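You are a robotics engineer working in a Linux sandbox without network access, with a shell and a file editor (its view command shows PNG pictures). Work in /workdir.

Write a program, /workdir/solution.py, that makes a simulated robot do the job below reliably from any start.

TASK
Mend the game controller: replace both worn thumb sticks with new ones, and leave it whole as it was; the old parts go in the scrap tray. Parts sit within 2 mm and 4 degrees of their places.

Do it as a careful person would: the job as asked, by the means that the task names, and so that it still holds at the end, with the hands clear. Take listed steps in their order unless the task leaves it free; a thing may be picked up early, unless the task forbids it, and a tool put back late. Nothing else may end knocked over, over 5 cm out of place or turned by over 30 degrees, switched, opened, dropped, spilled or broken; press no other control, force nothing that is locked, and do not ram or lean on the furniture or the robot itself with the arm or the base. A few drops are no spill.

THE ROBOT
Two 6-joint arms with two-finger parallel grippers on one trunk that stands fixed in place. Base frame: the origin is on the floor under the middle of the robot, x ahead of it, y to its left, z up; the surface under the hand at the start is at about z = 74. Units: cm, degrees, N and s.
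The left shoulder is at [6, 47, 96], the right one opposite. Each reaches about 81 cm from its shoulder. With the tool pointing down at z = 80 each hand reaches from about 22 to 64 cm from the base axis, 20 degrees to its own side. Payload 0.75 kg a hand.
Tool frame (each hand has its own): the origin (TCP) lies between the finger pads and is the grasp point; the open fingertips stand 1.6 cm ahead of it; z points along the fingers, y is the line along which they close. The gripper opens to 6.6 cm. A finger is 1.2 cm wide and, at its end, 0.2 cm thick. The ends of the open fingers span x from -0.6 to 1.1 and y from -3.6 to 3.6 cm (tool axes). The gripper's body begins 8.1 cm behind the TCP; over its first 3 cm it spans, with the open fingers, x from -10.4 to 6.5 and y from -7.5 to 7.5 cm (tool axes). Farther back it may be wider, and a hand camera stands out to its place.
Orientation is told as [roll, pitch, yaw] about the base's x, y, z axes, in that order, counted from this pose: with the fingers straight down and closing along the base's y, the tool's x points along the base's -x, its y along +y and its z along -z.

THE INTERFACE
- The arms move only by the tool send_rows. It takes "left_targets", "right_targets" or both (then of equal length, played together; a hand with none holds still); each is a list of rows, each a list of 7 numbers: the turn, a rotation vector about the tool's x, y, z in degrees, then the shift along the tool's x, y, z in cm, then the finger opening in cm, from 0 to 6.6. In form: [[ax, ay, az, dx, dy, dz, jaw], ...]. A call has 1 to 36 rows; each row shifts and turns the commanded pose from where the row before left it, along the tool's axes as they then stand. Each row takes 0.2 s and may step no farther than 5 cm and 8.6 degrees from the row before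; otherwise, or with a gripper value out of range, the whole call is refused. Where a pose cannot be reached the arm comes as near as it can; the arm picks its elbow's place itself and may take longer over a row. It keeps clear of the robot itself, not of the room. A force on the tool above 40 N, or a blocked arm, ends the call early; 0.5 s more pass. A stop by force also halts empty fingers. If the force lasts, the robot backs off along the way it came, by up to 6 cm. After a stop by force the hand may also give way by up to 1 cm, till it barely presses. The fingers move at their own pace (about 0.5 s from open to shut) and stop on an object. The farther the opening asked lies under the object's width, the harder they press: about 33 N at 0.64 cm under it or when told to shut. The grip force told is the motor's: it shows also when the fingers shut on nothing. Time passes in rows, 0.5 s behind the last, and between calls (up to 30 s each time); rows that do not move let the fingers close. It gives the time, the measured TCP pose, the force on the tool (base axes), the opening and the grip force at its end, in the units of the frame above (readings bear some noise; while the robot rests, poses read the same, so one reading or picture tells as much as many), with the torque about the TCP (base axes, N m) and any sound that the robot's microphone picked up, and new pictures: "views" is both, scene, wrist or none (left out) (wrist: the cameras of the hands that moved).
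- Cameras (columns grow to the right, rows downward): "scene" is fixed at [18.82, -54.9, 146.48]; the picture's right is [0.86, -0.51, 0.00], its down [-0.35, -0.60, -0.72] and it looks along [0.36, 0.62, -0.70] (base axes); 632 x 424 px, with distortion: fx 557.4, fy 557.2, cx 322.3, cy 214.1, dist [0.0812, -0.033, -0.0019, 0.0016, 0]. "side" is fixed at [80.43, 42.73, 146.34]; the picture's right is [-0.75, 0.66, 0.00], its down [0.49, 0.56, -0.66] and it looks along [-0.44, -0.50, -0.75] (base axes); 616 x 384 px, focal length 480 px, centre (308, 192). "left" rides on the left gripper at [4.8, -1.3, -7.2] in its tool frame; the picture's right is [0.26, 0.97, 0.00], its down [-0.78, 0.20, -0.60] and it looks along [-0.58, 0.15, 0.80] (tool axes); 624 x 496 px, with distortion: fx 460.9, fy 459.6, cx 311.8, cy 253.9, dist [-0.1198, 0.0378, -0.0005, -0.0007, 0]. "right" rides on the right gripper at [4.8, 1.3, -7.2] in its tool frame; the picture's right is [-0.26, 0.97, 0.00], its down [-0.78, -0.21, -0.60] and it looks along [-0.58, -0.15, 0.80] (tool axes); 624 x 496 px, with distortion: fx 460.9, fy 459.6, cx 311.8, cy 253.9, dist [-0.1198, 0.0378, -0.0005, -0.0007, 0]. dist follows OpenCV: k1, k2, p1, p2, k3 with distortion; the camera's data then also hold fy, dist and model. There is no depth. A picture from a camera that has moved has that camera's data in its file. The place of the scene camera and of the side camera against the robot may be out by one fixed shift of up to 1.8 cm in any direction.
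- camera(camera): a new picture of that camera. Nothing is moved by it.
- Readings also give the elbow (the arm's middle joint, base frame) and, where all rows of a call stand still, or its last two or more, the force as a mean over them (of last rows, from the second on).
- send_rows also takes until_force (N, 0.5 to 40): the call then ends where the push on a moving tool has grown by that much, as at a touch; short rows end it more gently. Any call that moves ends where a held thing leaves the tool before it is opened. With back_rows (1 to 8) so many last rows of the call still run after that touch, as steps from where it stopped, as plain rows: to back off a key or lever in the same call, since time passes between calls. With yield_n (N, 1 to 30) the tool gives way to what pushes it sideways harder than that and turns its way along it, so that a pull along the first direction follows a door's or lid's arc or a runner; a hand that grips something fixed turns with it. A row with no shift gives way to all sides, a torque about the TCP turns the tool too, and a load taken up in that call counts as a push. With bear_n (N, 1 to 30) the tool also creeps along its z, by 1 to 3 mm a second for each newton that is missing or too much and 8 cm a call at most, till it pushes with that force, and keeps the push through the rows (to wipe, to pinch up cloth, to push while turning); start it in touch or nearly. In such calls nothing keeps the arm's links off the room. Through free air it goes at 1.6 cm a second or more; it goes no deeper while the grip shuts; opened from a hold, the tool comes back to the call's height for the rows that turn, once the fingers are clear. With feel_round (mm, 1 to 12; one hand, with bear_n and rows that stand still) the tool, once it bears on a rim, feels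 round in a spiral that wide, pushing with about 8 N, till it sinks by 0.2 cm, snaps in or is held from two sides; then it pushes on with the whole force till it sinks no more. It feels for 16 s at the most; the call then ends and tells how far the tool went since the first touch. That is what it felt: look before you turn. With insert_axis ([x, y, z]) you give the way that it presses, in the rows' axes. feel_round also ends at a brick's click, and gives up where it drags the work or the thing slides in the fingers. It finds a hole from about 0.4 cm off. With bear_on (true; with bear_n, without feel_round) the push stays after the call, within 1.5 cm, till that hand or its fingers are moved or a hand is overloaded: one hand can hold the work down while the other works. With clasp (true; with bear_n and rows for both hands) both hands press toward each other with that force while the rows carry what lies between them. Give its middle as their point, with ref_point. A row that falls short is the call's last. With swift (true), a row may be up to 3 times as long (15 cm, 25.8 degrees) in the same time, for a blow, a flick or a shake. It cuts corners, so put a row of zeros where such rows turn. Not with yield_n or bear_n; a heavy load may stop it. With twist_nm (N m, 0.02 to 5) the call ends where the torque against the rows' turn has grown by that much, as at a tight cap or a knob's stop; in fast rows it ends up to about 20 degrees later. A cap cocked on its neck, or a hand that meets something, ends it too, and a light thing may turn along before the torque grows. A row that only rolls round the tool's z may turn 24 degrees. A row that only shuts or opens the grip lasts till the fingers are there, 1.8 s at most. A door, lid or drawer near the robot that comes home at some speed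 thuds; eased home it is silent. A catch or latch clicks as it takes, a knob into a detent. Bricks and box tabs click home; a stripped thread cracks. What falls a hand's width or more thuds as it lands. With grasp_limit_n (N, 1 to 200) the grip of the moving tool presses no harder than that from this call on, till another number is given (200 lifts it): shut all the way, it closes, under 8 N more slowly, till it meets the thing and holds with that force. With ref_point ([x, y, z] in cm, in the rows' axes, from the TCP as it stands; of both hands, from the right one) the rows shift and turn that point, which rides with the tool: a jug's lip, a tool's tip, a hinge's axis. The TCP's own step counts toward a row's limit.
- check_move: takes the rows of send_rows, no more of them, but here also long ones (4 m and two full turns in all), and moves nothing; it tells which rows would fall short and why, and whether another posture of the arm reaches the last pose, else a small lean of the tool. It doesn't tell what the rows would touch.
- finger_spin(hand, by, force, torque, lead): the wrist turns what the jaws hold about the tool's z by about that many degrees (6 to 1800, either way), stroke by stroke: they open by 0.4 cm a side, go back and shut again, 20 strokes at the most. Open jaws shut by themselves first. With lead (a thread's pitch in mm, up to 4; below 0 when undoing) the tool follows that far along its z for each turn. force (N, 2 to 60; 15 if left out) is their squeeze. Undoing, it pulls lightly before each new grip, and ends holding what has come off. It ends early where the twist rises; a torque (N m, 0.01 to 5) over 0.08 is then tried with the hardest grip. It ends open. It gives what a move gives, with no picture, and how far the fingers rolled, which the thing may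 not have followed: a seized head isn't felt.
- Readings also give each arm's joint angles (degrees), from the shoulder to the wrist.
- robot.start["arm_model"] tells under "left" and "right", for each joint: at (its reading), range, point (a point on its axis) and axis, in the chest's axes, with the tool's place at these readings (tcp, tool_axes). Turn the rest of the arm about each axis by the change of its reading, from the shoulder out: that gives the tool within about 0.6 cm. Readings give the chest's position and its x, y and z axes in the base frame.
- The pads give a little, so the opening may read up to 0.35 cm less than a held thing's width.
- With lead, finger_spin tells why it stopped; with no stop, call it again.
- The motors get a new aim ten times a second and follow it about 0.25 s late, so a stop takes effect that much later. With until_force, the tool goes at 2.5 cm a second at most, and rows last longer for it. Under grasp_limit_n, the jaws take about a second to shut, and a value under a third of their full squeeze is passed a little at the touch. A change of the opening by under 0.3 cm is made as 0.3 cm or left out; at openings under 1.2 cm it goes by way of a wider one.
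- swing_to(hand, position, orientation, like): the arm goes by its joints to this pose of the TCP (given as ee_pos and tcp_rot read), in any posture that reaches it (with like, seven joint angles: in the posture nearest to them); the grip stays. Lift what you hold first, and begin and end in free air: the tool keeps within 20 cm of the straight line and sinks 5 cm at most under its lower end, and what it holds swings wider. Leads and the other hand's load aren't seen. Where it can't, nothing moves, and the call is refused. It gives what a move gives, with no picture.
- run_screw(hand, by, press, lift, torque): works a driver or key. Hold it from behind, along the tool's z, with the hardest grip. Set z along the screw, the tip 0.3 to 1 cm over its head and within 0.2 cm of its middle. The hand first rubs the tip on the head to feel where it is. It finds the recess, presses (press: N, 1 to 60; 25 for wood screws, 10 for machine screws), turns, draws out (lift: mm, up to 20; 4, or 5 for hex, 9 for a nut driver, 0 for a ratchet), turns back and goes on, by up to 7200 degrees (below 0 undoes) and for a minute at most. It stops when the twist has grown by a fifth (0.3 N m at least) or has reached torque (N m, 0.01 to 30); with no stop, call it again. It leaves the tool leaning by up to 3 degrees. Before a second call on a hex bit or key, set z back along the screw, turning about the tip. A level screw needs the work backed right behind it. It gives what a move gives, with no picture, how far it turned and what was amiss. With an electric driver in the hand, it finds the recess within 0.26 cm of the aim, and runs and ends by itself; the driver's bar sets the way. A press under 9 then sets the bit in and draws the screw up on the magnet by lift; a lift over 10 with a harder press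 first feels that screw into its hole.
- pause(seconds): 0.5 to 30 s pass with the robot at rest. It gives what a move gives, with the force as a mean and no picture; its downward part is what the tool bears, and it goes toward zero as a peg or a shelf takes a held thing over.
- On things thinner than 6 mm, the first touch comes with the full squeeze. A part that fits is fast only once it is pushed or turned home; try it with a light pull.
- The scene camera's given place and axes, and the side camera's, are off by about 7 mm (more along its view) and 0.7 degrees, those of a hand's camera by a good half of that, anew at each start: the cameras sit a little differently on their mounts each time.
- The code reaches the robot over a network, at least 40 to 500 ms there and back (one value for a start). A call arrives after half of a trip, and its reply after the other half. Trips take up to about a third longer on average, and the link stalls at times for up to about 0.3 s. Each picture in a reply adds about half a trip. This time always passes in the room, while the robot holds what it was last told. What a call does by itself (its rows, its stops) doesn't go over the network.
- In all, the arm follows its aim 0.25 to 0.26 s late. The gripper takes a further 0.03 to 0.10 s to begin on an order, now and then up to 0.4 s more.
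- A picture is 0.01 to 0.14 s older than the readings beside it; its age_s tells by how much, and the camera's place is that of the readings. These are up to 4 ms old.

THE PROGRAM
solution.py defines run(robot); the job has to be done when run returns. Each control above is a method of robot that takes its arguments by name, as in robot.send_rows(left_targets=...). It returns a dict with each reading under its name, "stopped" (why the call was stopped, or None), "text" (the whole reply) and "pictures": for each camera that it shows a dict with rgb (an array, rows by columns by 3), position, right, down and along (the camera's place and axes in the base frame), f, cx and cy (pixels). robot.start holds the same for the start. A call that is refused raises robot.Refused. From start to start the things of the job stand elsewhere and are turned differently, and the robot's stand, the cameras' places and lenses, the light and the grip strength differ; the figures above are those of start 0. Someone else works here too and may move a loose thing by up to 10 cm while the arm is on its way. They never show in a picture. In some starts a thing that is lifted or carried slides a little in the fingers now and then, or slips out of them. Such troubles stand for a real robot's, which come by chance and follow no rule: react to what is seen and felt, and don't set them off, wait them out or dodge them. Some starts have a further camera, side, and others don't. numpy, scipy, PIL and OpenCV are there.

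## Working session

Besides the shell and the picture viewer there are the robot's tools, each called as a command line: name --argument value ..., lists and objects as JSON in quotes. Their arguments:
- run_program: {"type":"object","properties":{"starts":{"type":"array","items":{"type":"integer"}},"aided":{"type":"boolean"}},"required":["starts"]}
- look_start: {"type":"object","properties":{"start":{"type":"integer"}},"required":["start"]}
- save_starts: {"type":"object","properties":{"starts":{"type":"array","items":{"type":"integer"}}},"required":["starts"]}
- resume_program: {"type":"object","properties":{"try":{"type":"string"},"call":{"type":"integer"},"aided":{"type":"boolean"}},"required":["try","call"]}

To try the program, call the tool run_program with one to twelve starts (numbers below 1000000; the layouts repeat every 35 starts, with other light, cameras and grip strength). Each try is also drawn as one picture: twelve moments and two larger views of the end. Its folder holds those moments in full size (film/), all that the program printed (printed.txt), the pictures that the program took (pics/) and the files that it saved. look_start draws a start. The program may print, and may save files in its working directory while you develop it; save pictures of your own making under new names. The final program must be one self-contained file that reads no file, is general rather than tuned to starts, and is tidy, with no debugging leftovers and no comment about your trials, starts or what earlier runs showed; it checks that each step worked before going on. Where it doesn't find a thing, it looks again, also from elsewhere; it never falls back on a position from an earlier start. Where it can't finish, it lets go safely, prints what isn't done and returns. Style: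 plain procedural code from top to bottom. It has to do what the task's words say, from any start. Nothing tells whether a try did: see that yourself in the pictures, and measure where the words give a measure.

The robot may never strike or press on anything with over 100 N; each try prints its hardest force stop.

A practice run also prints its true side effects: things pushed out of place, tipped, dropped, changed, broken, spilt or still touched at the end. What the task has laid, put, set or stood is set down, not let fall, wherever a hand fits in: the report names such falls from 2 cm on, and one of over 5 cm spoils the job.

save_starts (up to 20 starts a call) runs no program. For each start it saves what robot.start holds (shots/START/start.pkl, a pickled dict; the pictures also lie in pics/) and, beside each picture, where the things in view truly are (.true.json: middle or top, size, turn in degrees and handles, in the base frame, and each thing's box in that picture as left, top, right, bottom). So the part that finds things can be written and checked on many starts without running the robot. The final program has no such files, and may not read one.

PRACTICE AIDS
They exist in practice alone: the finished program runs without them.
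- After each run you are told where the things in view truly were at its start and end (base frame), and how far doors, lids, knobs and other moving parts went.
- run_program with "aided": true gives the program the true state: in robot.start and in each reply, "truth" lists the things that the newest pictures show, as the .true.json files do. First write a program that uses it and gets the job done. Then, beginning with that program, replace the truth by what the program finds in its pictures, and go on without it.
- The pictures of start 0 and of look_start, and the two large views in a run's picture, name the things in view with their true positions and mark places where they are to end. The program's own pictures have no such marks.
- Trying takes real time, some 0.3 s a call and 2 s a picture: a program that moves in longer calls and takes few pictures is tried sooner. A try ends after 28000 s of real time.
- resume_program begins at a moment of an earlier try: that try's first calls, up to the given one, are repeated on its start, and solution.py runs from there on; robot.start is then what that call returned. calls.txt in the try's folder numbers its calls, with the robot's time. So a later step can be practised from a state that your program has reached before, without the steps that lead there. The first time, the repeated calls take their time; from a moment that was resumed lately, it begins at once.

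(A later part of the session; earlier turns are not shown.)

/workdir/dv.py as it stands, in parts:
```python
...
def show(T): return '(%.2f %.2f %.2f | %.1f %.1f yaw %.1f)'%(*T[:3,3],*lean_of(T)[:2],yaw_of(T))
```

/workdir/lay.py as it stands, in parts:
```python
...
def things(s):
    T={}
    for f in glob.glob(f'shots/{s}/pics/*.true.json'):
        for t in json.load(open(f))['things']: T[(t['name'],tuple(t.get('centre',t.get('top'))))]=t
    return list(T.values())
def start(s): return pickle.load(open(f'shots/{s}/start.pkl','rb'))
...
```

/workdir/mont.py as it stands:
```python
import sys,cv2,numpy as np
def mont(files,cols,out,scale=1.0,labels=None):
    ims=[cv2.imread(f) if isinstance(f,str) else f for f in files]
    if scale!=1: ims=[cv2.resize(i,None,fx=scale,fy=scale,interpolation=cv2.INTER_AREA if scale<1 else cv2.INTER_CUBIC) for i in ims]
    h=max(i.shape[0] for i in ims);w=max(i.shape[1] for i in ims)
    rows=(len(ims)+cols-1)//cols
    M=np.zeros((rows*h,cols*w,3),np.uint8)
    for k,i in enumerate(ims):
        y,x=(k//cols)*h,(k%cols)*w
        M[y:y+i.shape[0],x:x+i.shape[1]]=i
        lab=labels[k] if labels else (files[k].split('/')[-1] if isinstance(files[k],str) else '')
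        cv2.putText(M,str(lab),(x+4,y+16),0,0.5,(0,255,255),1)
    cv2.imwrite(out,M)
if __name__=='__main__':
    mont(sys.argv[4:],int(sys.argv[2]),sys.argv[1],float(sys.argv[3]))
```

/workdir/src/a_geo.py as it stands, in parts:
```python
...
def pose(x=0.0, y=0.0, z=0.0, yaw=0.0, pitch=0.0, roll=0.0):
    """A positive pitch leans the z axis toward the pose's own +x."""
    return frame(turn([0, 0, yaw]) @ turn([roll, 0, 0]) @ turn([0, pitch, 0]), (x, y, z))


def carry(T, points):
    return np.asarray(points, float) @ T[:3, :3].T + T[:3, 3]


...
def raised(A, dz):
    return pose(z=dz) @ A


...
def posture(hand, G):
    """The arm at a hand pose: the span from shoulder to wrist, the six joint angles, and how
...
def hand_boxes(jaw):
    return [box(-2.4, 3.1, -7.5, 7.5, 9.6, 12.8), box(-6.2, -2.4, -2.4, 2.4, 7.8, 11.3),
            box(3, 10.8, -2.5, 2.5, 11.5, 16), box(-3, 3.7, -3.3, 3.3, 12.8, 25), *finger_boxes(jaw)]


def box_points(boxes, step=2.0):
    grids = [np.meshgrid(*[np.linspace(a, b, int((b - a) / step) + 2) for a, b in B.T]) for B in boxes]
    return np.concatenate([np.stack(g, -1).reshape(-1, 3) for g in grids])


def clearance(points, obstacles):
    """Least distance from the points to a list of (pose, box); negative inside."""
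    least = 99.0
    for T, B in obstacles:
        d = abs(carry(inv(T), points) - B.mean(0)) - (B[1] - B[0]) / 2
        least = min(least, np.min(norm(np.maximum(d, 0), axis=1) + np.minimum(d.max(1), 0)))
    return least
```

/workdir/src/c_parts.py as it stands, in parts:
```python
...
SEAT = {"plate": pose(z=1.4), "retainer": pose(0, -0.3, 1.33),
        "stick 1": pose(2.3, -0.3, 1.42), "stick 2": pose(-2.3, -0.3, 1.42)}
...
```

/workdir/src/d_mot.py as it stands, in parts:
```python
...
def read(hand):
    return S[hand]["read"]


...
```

View /workdir/start0/pics/000_scene.png

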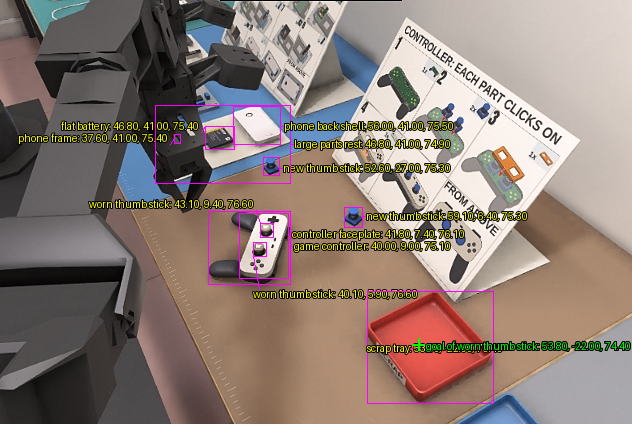

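View /workdir/v/a.png

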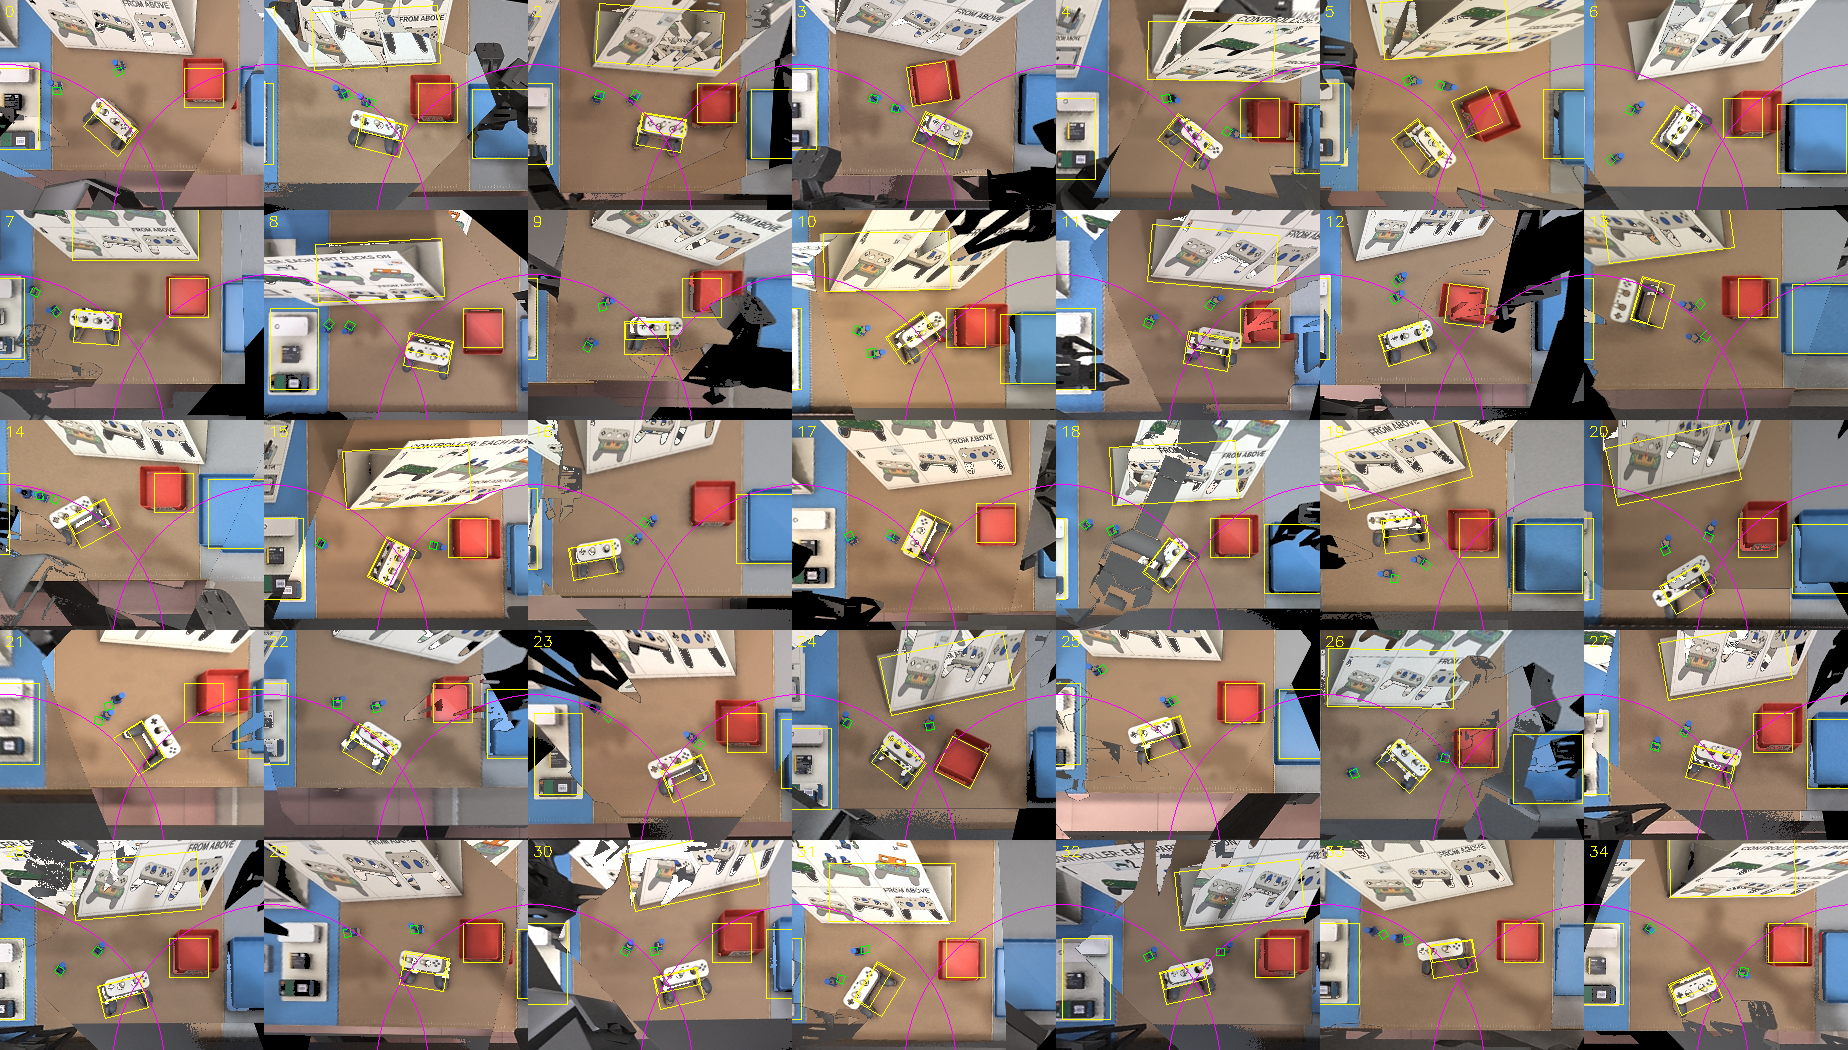

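```bash
cd /workdir && python3 - <<'E'
from lay import *
for s in range(35):
    T=things(s);f=lambda n:[t for t in T if t['name']==n and 'centre' in t]
    g=lambda n:' '.join('(%.0f %.0f %d)'%(*t['centre'][:2],t['yaw']) for t in f(n))
    d=start(s)
    print(s,'C',g('controller faceplate'),'N',g('new thumb stick'),'T',g('scrap tray'),'| L',np.round(d['left_ee_pos']),'R',np.round(d['right_ee_pos']), sorted({t['name'] for t in T if 'centre' in t and t['centre'][1]<33 and t['centre'][1]>-33}-{'controller faceplate','new thumb stick','scrap tray','game controller','worn thumb stick','stick retainer'}))
E
ls runs | tail -5; sed -n 1,40p e3.py | head -60
```

```text
0 C (42 7 -131) N (53 27 -88) (59 6 -71) T (54 -22 -90) | L [35. 22. 99.] R [ 28.  -6. 105.] []
1 C (40 6 -104) N (49 10 78) (51 18 -68) T (49 -12 -90) | L [ 38.  26. 104.] R [ 33. -12. 100.] ['controller leaflet']
2 C (41 1 -100) N (51 10 -34) (51 22 -103) T (49 -17 -90) | L [ 44.  27. 100.] R [ 32. -14. 103.] ['controller leaflet']
3 C (40 -4 -113) N (47 12 81) (50 19 73) T (55 0 9) | L [ 32.  16. 103.] R [ 27.  -9. 106.] []
4 C (38 2 -129) N (50 9 103) (39 -11 -33) T (44 -22 -90) | L [38. 17. 98.] R [ 36. -21.  98.] ['controller leaflet']
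5 C (36 11 -141) N (54 6 159) (56 17 22) T (46 -6 -157) | L [ 40.  27. 101.] R [ 35.  -6. 102.] ['controller leaflet']
6 C (40 17 -35) N (46 31 -22) (30 37 -138) T (44 -7 -90) | L [ 38.  43. 102.] R [ 29.  -1. 105.] ['cloth tray']
7 C (46 13 -95) N (56 34 63) (49 27 47) T (54 -17 -90) | L [45. 30. 98.] R [ 35.  -6. 102.] ['controller leaflet']
8 C (38 -9 -101) N (45 24 -42) (44 17 -122) T (44 -27 -90) | L [ 34.   8. 102.] R [ 32. -16. 104.] ['controller leaflet']
9 C (43 6 -89) N (51 21 -167) (37 26 -28) T (54 -12 -90) | L [37. 30. 97.] R [ 28.  -4. 106.] []
10 C (42 7 -55) N (43 24 153) (35 20 4) T (44 -12 -90) | L [46. 32. 99.] R [ 28.  -5. 105.] ['controller leaflet']
11 C (38 -5 -100) N (45 15 -111) (51 -5 -36) T (44 -22 -90) | L [35.  7. 97.] R [ 26. -12. 107.] ['controller leaflet']
12 C (40 19 -72) N (53 21 -146) (59 20 42) T (51 -3 83) | L [ 37.  31. 104.] R [ 29.  -1. 103.] []
13 C (53 26 -16) N (41 5 -42) (52 7 138) T (54 -12 -90) | L [ 42.  33. 103.] R [ 35.  -5. 102.] ['controller leaflet']
14 C (51 16 -61) N (56 28 156) (58 33 -177) T (59 -12 -90) | L [ 43.  31. 103.] R [35. -3. 98.] []
15 C (36 6 -27) N (42 27 -32) (41 -10 172) T (44 -22 -90) | L [ 31.  17. 106.] R [ 28.  -7. 103.] ['controller leaflet']
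16 C (39 25 -80) N (43 12 -132) (49 7 -125) T  | L [35. 42. 99.] R [ 40. -60.  94.] []
17 C (45 4 -26) N (45 13 59) (44 27 114) T (49 -22 -90) | L [ 26.  13. 108.] R [ 28.  -7. 107.] []
18 C (36 10 -38) N (46 28 -154) (48 36 129) T (44 -12 -90) | L [ 39.  32. 107.] R [ 28.  -4. 105.] ['controller leaflet']
19 C (47 18 -84) N (35 11 54) (30 21 -5) T (44 -7 -90) | L [ 43.  41. 108.] R [35. -2. 99.] ['cloth tray', 'controller leaflet']
20 C (28 13 -60) N (40 19 21) (44 4 -117) T (44 -12 -90) | L [ 33.  32. 105.] R [ 35.  -7. 101.] ['controller leaflet']
21 C (45 -3 -147) N (53 13 -103) (58 10 101) T (59 -22 -90) | L [ 32.  14. 104.] R [ 38. -17.  99.] []
22 C (45 10 -122) N (57 8 99) (58 22 180) T (59 -17 -90) | L [ 44.  28. 101.] R [ 33. -11. 101.] []
23 C (36 -6 -67) N (45 -11 141) (54 19 -41) T (49 -27 -90) | L [ 34.   8. 101.] R [ 33. -25. 106.] []
24 C (41 9 -127) N (51 0 -79) (52 27 -31) T (39 -10 154) | L [ 31.  17. 107.] R [ 35.  -6. 101.] ['controller leaflet']
25 C (49 10 -72) N (70 30 -59) (59 7 117) T (59 -17 -90) | L [ 38.  30. 107.] R [ 33. -11.  99.] []
26 C (39 16 -132) N (35 34 -160) (40 4 171) T (44 -7 -90) | L [34. 31. 99.] R [29.  0. 95.] ['cloth tray', 'controller leaflet']
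27 C (40 3 -105) N (49 12 -29) (44 22 -103) T (49 -17 -90) | L [ 37.  20. 102.] R [34. -9. 97.] ['controller leaflet']
28 C (33 6 -76) N (46 14 143) (39 26 -128) T (44 -17 -90) | L [43. 25. 98.] R [ 35.  -5. 103.] ['controller leaflet']
29 C (42 -8 -99) N (53 -4 -176) (52 18 10) T (49 -27 -90) | L [ 28.   7. 107.] R [ 36. -22. 106.] []
30 C (36 -4 -77) N (46 14 -120) (46 4 -176) T (49 -22 -90) | L [38. 17. 97.] R [ 37. -19. 101.] ['controller leaflet']
31 C (35 19 -32) N (37 30 -20) (46 22 -84) T (44 -12 -90) | L [ 35.  32. 108.] R [ 29.  -0. 105.] ['controller leaflet']
32 C (37 4 -77) N (46 -9 -91) (44 15 115) T (44 -27 -90) | L [ 37.  19. 102.] R [ 33. -12. 100.] ['controller leaflet']
33 C (46 2 -81) N (49 17 12) (52 25 -54) T (49 -22 -90) | L [ 32.  14. 106.] R [ 28.  -7. 107.] []
34 C (35 10 -67) N (39 -7 84) (54 24 48) T (49 -22 -90) | L [ 37.  28. 101.] R [ 35.  -6. 102.] ['controller leaflet']
026_start46
026_start48
026_start59
026_start90
026_start95
def see(hand, kind, guess, **k):
    T = locate(hand, take_picture(hand), kind, guess, **k)
    return guess if T is None else T
def fetch(h, kind, T, grip, jaw):
    set_jaw(h, jaw); A = where(h); move(h, raised(A, max(0, 80.5 - A[2, 3])), raised(T @ grip, 5.5))
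    T = see(h, kind, T, reach=2.5, twist=8)
    move(h, raised(T @ grip, 2)); T = see(h, kind, T, reach=0.4)
    move(h, T @ grip, step=0.5); settle(h, T @ grip); T = see(h, kind, T)
    set_jaw(h, 0); move(h, raised(where(h), 4.5), step=1)
    T = see(h, kind, where(h) @ inv(grip), level=False); return inv(where(h)) @ T
def insert(h, kind, held, W, seat, jaw, name, heights, others):
    move(h, raised(W @ seat, heights[0]) @ inv(held))
    for k, dz in enumerate(heights):
        for t in range(3):
            p = take_picture(h)
            T = locate(h, p, kind, where(h) @ held, level=False)
            if T is not None: held = inv(where(h)) @ T
            V = locate(h, p, 'board', W, reach=1.0 if k == t == 0 else 0, others=[(kind, where(h) @ held), *others(W)])
            if V is not None: W = V
            E = inv(W @ seat) @ where(h) @ held; say('   OFF', show(E))
            if k == 0 or norm(E[:2, 3]) < 0.06 or t == 2: break
            move(h, raised(W @ seat, dz) @ inv(held), step=0.4)
        truth(name, 'game')
        if k + 1 < len(heights): move(h, raised(W @ seat, heights[k + 1]) @ inv(held), step=0.4)
    G = W @ seat @ inv(held)
    for f in (0.1, 4, 8, 12, 16, 20):
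        heard = move(h, raised(G, 0.0) if f < 1 else where(h), step=0.3, push=f)
        p = take_picture(h); truth(name, 'game')
        T = locate(h, p, kind, where(h) @ held, level=False); V = locate(h, p, 'board', W, others=[(kind, where(h) @ held), *others(W)])
        if T is not None and V is not None: say('   PRESSED', f, show(inv(V @ seat) @ T))
        if 'heard' in heard: break
    move(h, where(h), touching=True); set_jaw(h, jaw); move(h, raised(where(h), 4), step=0.7); take_picture(h); truth(name, 'game')
    return W
def run(robot):
    k = restore(robot, BLOB); h = 'left'; W, PP, PR, news = k['W'], k['PP'], k['PR'], k['news']
    sticks = []
    for T, s, z in zip(news, ('stick 1', 'stick 2'), (0.3, 1.75)):
        grip = min((pose(0, 0, z, y, 20) for y in (0, 180)), key=lambda g: posture(h, T @ g)[0])
        if yaw_of(grip) < 90 and yaw_of(grip) > -90: T = T @ pose(yaw=180); grip = pose(0, 0, z, 180, 20)
        held = fetch(h, 'new', raised(T, 0.7), grip, 3.6)
```

```bash
cd /workdir && grep -l "105" e*.py; grep -n -B3 -A12 "105, -15" e8.py e9.py e7.py e6.py e5.py 2>/dev/null | head -50; python3 - <<'E'
from lay import *
d=start(0)
for j in d['arm_model']['left']['joints'] if 'joints' in d['arm_model']['left'] else d['arm_model']['left']: print(j)
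z=set()
for s in range(40):
    for t in things(s):
        if t['name'] in('game controller','cloth tray'): z.add((t['name'],tuple(t['foot_top_z'])))
print(z)
print([k for k in d])
E
```

```text
e1.py
e2.py
e5.py
e7.py
e7.py-17-    W = on_table(true_poses('face')[0])
e7.py-18-    move(h, W @ pose(-20, 0, 18, 180))
e7.py-19-    hold = pose(5.7, -5, 1.0, 105, -40, 10)
e7.py:20:    move(g, W @ pose(5, -7, 10, 105, -15, 5)); V = see(g, 'controller', W, reach=2.5)
e7.py-21-    set_jaw(g, 5.5)
e7.py-22-    move(g, V @ hold @ pose(z=4)); V = see(g, 'controller', V, reach=1)
e7.py-23-    move(g, V @ hold @ pose(z=1.5), step=1); V = see(g, 'controller', V, reach=0.6)
e7.py-24-    move(g, V @ hold, step=0.5); settle(g, V @ hold, 0.15, 2); truth('game')
e7.py-25-    set_jaw(g, 0); shove(g, 12); V = see(g, 'controller', V); truth('game')
e7.py-26-    grip = pose(0, 0, 1.9, 180, 20)
e7.py-27-    move(h, raised(W @ grip, 6)); W = see(h, 'controller', W, reach=2.5)
e7.py-28-    move(h, raised(W @ grip, 2)); W = see(h, 'controller', W, reach=0.6)
e7.py-29-    move(h, W @ grip, step=0.5); settle(h, W @ grip); W = see(h, 'controller', W)
e7.py-30-    set_jaw(h, 0); W = see(h, 'controller', W); held = inv(where(h)) @ W @ SEAT['plate']
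e7.py-31-    save('s_plate', W=W, held=held)
e7.py-32-    pull(h, 'face', 0); move(h, raised(W @ SEAT['plate'], 3.3) @ inv(held), step=0.3)
--
e5.py-29-    held = fetch(h, 'new', raised(T, 0.7), grip, 3.6)
e5.py-30-    move(h, raised(where(h), 4), W @ pose(-16, 0, 12, 180))
e5.py-31-    hold = pose(5.7, -5, 1.0, 105, -40, 10)
e5.py:32:    move(g, W @ pose(5, -7, 10, 105, -15, 5)); V = see(g, 'board', W, reach=2.5)
e5.py-33-    move(g, V @ hold @ pose(z=4)); V = see(g, 'board', V, reach=1)
e5.py-34-    move(g, V @ hold @ pose(z=1.5), step=1); V = see(g, 'board', V, reach=0.6)
e5.py-35-    move(g, V @ hold, step=0.5); settle(g, V @ hold, 0.15, 2); truth('game')
e5.py-36-    set_jaw(g, 0); move(g, where(g), push=8); V = see(g, 'board', V); truth('game')
e5.py-37-    seat = SEAT['stick 1']
e5.py-38-    move(h, raised(W @ seat, 3.5) @ inv(held)); held, W = measure(h, 'new', held, W, seat, 1.2)
e5.py-39-    save('state', W=W, PP=PP, PR=PR, news=news, held=held)
e5.py-40-    for force, width in ((15, 3), (20, 4), (20, 2)):
e5.py-41-        for dz in (2, 1.3, 0.7):
e5.py-42-            move(h, raised(W @ seat, dz) @ inv(held), step=0.3); held, W = measure(h, 'new', held, W, seat)
e5.py-43-        feel(h, force, width); held, W = measure(h, 'new', held, W, seat); truth('game', 'new')
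e5.py-44-        move(h, raised(where(h), 3.5), step=0.3, touching=True); held, W = measure(h, 'new', held, W, seat, 0.6); truth('game', 'new')
at
range
point
axis
slides
tcp
tool_axes
{('cloth tray', (74.0, 76.2)), ('game controller', (74.0, 76.1))}
['stopped', 'text', 'time_s', 'left_ee_pos', 'left_tcp_rot', 'left_contact_force', 'left_ft_torque', 'left_gripper_width', 'left_gripper_force', 'left_joint angles', 'left_elbow', 'right_ee_pos', 'right_tcp_rot', 'right_contact_force', 'right_ft_torque', 'right_gripper_width', 'right_gripper_force', 'right_joint angles', 'right_elbow', 'chest position', 'chest axes', 'pictures', 'arm_model']
```

```bash
cd /workdir && python3 - <<'E'
exec(open('dv.py').read())
for f in ('c_parts','d_mot'): exec(open(f'src/{f}.py').read())
from lay import start
print(start(0)['arm_model']['left']['range'])
HOLD=pose(5.7,-5,1.0,105,-40,10)
for W in (pose(40,6,74,-104),pose(38,0,74,-115),pose(48,18,74,-80),pose(38,15,74,-80),pose(46,0,74,-80)):
    H=W@HOLD;ob=[(H,B) for B in hand_boxes(3)]
    print('W',show(W),'holder',posture('right',H)[0].round(1),posture('right',H)[1].round(),'wrist',carry(H,(0.36,0,21.55)).round(1),'lowest',(carry(H,box_points(hand_boxes(3)[:4]))[:,2].min()-74).round(1))
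    for n,z,j in (('plate',.5,6.6),('retainer',.35,5),('stick 1',.85,3.2),('stick 2',.85,3.2)):
        out=[]
        for phi in ((0,) if 'stick' not in n else (0,-15,-30,15,30)):
            G=W@SEAT[n]@pose(0,0,z,180+phi,20);s,a,_=posture('left',G)
            out.append('%d: span %.0f j5 %.0f clear %.1f/%.1f'%(phi,s,a[5],*[clearance(carry(raised(G,dz),box_points(hand_boxes(j))),ob) for dz in(0,4)]))
        print('   ',n,*out,sep=' | ')
E
R=$(ls -d runs/016* | tail -1); head -30 $R/log.txt | cut -c1-220
```

```text
[[-175.0, 175.0], [-104.0, 70.0], [0.0, 0.0], [2.0, 178.0], [-175.0, 175.0], [-105.0, 126.0], [-175.0, 175.0]]
W (40.00 6.00 74.00 | 0.0 0.0 yaw -104.0) holder 47.9 [ 73. -32.  75. -61.  41. 121.] wrist [20.2 -1.5 91.5] lowest 2.5
    | plate | 0: span 49 j5 -103 clear 1.6/3.0
    | retainer | 0: span 49 j5 -103 clear 1.8/3.3
    | stick 1 | 0: span 50 j5 -107 clear 1.9/1.7 | -15: span 52 j5 -93 clear 2.0/1.7 | -30: span 54 j5 -80 clear 2.7/2.2 | 15: span 48 j5 -123 clear 1.7/2.2 | 30: span 47 j5 -144 clear 0.7/1.2
    | stick 2 | 0: span 48 j5 -100 clear 4.3/5.2 | -15: span 50 j5 -87 clear 5.5/5.8 | -30: span 52 j5 -75 clear 5.7/5.8 | 15: span 46 j5 -116 clear 3.3/5.0 | 30: span 45 j5 -135 clear 2.9/4.7
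W (38.00 0.00 74.00 | 0.0 0.0 yaw -115.0) holder 45.1 [ 76. -36.  84. -60.  47. 134.] wrist [17.2 -3.6 91.5] lowest 2.5
    | plate | 0: span 53 j5 -102 clear 1.6/3.0
    | retainer | 0: span 53 j5 -101 clear 1.8/3.3
    | stick 1 | 0: span 54 j5 -105 clear 1.9/1.7 | -15: span 56 j5 -92 clear 2.0/1.7 | -30: span 58 j5 -80 clear 2.7/2.2 | 15: span 52 j5 -120 clear 1.7/2.2 | 30: span 51 j5 -139 clear 0.7/1.2
    | stick 2 | 0: span 52 j5 -99 clear 4.3/5.2 | -15: span 54 j5 -86 clear 5.5/5.8 | -30: span 56 j5 -74 clear 5.7/5.8 | 15: span 50 j5 -114 clear 3.3/5.0 | 30: span 49 j5 -131 clear 2.9/4.7
W (48.00 18.00 74.00 | 0.0 0.0 yaw -80.0) holder 57.1 [ 62. -15.  39. -32.  32.  63.] wrist [33.   3.1 91.5] lowest 2.5
    | plate | 0: span 46 j5 -109 clear 1.6/3.0
    | retainer | 0: span 46 j5 -109 clear 1.8/3.3
    | stick 1 | 0: span 47 j5 -113 clear 1.9/1.7 | -15: span 49 j5 -98 clear 2.0/1.7 | -30: span 51 j5 -85 clear 2.7/2.2 | 15: span 46 j5 -132 clear 1.7/2.2 | 30: span 45 j5 -156 clear 0.7/1.2
    | stick 2 | 0: span 44 j5 -106 clear 4.3/5.2 | -15: span 46 j5 -91 clear 5.5/5.8 | -30: span 48 j5 -79 clear 5.7/5.8 | 15: span 43 j5 -124 clear 3.3/5.0 | 30: span 42 j5 -147 clear 2.9/4.7
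W (38.00 15.00 74.00 | 0.0 0.0 yaw -80.0) holder 50.3 [ 70. -28.  68. -57.  26.  96.] wrist [23.   0.1 91.5] lowest 2.5
    | plate | 0: span 39 j5 -114 clear 1.6/3.0
    | retainer | 0: span 39 j5 -114 clear 1.8/3.3
    | stick 1 | 0: span 41 j5 -119 clear 1.9/1.7 | -15: span 42 j5 -102 clear 2.0/1.7 | -30: span 44 j5 -88 clear 2.7/2.2 | 15: span 40 j5 -143 clear 1.7/2.2 | 30: span 39 j5 -173 clear 0.7/1.2
    | stick 2 | 0: span 37 j5 -109 clear 4.3/5.2 | -15: span 39 j5 -94 clear 5.5/5.8 | -30: span 41 j5 -81 clear 5.7/5.8 | 15: span 36 j5 -131 clear 3.3/5.0 | 30: span 36 j5 -163 clear 2.9/4.7
W (46.00 0.00 74.00 | 0.0 0.0 yaw -80.0) holder 41.0 [ 52. -41.  95.  67. -11. -39.] wrist [ 31.  -14.9  91.5] lowest 2.5
    | plate | 0: span 55 j5 -138 clear 1.6/3.0
    | retainer | 0: span 55 j5 -138 clear 1.8/3.3
    | stick 1 | 0: span 57 j5 -141 clear 1.9/1.7 | -15: span 58 j5 -124 clear 2.0/1.7 | -30: span 60 j5 -111 clear 2.7/2.2 | 15: span 56 j5 -160 clear 1.7/2.2 | 30: span 56 j5 179 clear 0.7/1.2
    | stick 2 | 0: span 53 j5 -135 clear 4.3/5.2 | -15: span 55 j5 -118 clear 5.5/5.8 | -30: span 56 j5 -103 clear 5.7/5.8 | 15: span 52 j5 -155 clear 3.3/5.0 | 30: span 52 j5 -178 clear 2.9/4.7
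  t=3.8 l (45.05 25.64 91.80 | 0.3 0.1 yaw 75.9) F [-6.0, 3.8, -0.1] jaw 6.6 lag [ 0.22  0.06 -0.21]
      miss [ 0.11  0.03 -0.2 ] sag [ 0.01 -0.18  0.11 -0.1  -0.11 -0.02]
  t=6.5 r (32.01 3.09 83.53 | 4.5 -14.9 yaw 0.8) F [-3.3, -10.0, 0.8] jaw 6.6 lag [ 0.02  0.15 -0.06]
      miss [-0.09  0.05 -0.47] sag [-0.08 -0.33  0.26  0.08 -0.5   0.2 ]
  see#1 r controller 232/246 (39.85 6.63 74.08 | -0.1 -0.7 yaw -102.7) hand in it (5.19 -6.76 9.56 | 12.9 7.5 yaw 103.4)
  t=8.3 r (32.15 3.20 83.57 | 4.9 -14.6 yaw 0.7) F [-1.2, -3.4, 1.1] jaw 5.5 lag [-0.12  0.04 -0.1 ]
  t=10.2 r (31.19 1.57 77.89 | 10.3 -39.6 yaw -1.2) F [0.9, 1.5, 2.9] jaw 5.5 lag [-0.48 -0.27 -0.68]
      miss [ 0.13  0.03 -0.12] sag [ 0.17 -0.35  0.21  0.18 -0.26  0.16]
  see#2 r controller 136/181 (39.43 6.71 73.75 | -0.5 0.3 yaw -102.6) hand in it (6.87 -6.93 4.06 | 36.7 19.1 yaw 101.2)
  t=12.0 r (32.30 2.06 75.82 | 10.3 -39.7 yaw -0.8) F [-1.8, -7.5, 3.0] jaw 5.5 lag [ 0.02  0.09 -0.2 ]
      miss [-0.07  0.02 -0.16] sag [ 0.17 -0.37 -0.04  0.3  -0.07  0.07]
  see#3 r controller 145/184 (39.56 6.70 73.86 | 0.1 -0.0 yaw -103.0) hand in it (6.18 -5.99 2.00 | 36.3 18.8 yaw 102.1)
  t=13.8 r (33.37 2.50 74.88 | 9.9 -40.0 yaw -1.4) F [-3.2, -6.4, 2.9] jaw 5.5 lag [ 0.05 -0.04 -0.23]
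      miss [-0.02  0.23  0.02] sag [ 0.04 -0.46  0.12  0.38 -0.13  0.09]
  t=14.8 r (33.37 2.38 74.87 | 9.7 -39.4 yaw -2.2) F [1.3, 7.7, -4.8] jaw 5.5 lag [ 0.06 -0.04  0.81]
      miss [-0.03  0.11  0.01] sag [ 0.08 -0.46  0.41 -0.   -0.06  0.22]
   TRUTH game controller [37.7, 6.8, 75.1] -104.0 0 [74.0, 76.1]
  t=16.5 r (33.41 2.34 74.90 | 9.8 -39.6 yaw -1.9) F [2.2, 6.5, -1.0] jaw 3.01 lag [0.02 0.   0.77]
  t=17.9 r (33.38 2.31 74.86 | 9.9 -39.4 yaw -1.8) F [1.1, 2.8, 6.5] jaw 3.01 lag [-0.48 -0.98 -1.24]
  see#4 r controller 87/126 (39.52 6.80 73.97 | 0.2 -1.0 yaw -103.6) hand in it (5.81 -4.88 1.04 | 35.1 18.5 yaw 101.7)
   TRUTH game controller [37.8, 6.9, 75.1] -105.0 1 [73.9, 76.3]
  t=20.9 l (40.16 6.37 81.52 | -19.0 5.0 yaw 76.3) F [-6.2, 5.6, 1.6] jaw 6.6 lag [-0.14 -0.46  0.02]
      miss [ 0.06  0.17 -0.38] sag [-0.09 -0.36  0.17 -0.38 -0.21  0.34]
  see#5 l controller 246/257 (40.35 6.07 74.75 | -3.3 1.5 yaw -100.3) hand in it (0.13 -0.14 6.80 | -0.7 -15.9 yaw 176.5)
  t=22.5 l (40.83 6.52 78.48 | -19.6 3.4 yaw 79.6) F [1.2, -0.7, 2.5] jaw 6.6 lag [-0.51  0.16 -0.45]
      miss [ 0.3   0.05 -0.17] sag [-0.17 -0.52  0.64 -0.65 -0.22  0.3 ]
  see#6 l controller 223/251 (40.86 6.50 74.81 | 0.3 -0.0 yaw -99.9) hand in it (-0.08 0.19 3.72 | 0.1 -20.1 yaw 179.5)
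  t=24.5 l (40.56 6.64 76.38 | -19.7 4.0 yaw 80.4) F [-0.7, 1.2, 2.6] jaw 6.6 lag [-0.5  -0.13 -0.35]
      miss [-0.31  0.15 -0.33] sag [-0.21 -0.56  0.41 -0.42 -0.18  0.2 ]
  t=25.6 l (40.65 6.66 76.74 | -19.5 3.8 yaw 79.8) F [-0.2, 1.5, -3.2] jaw 6.6 lag [ 0.24 -0.78  1.26]
```

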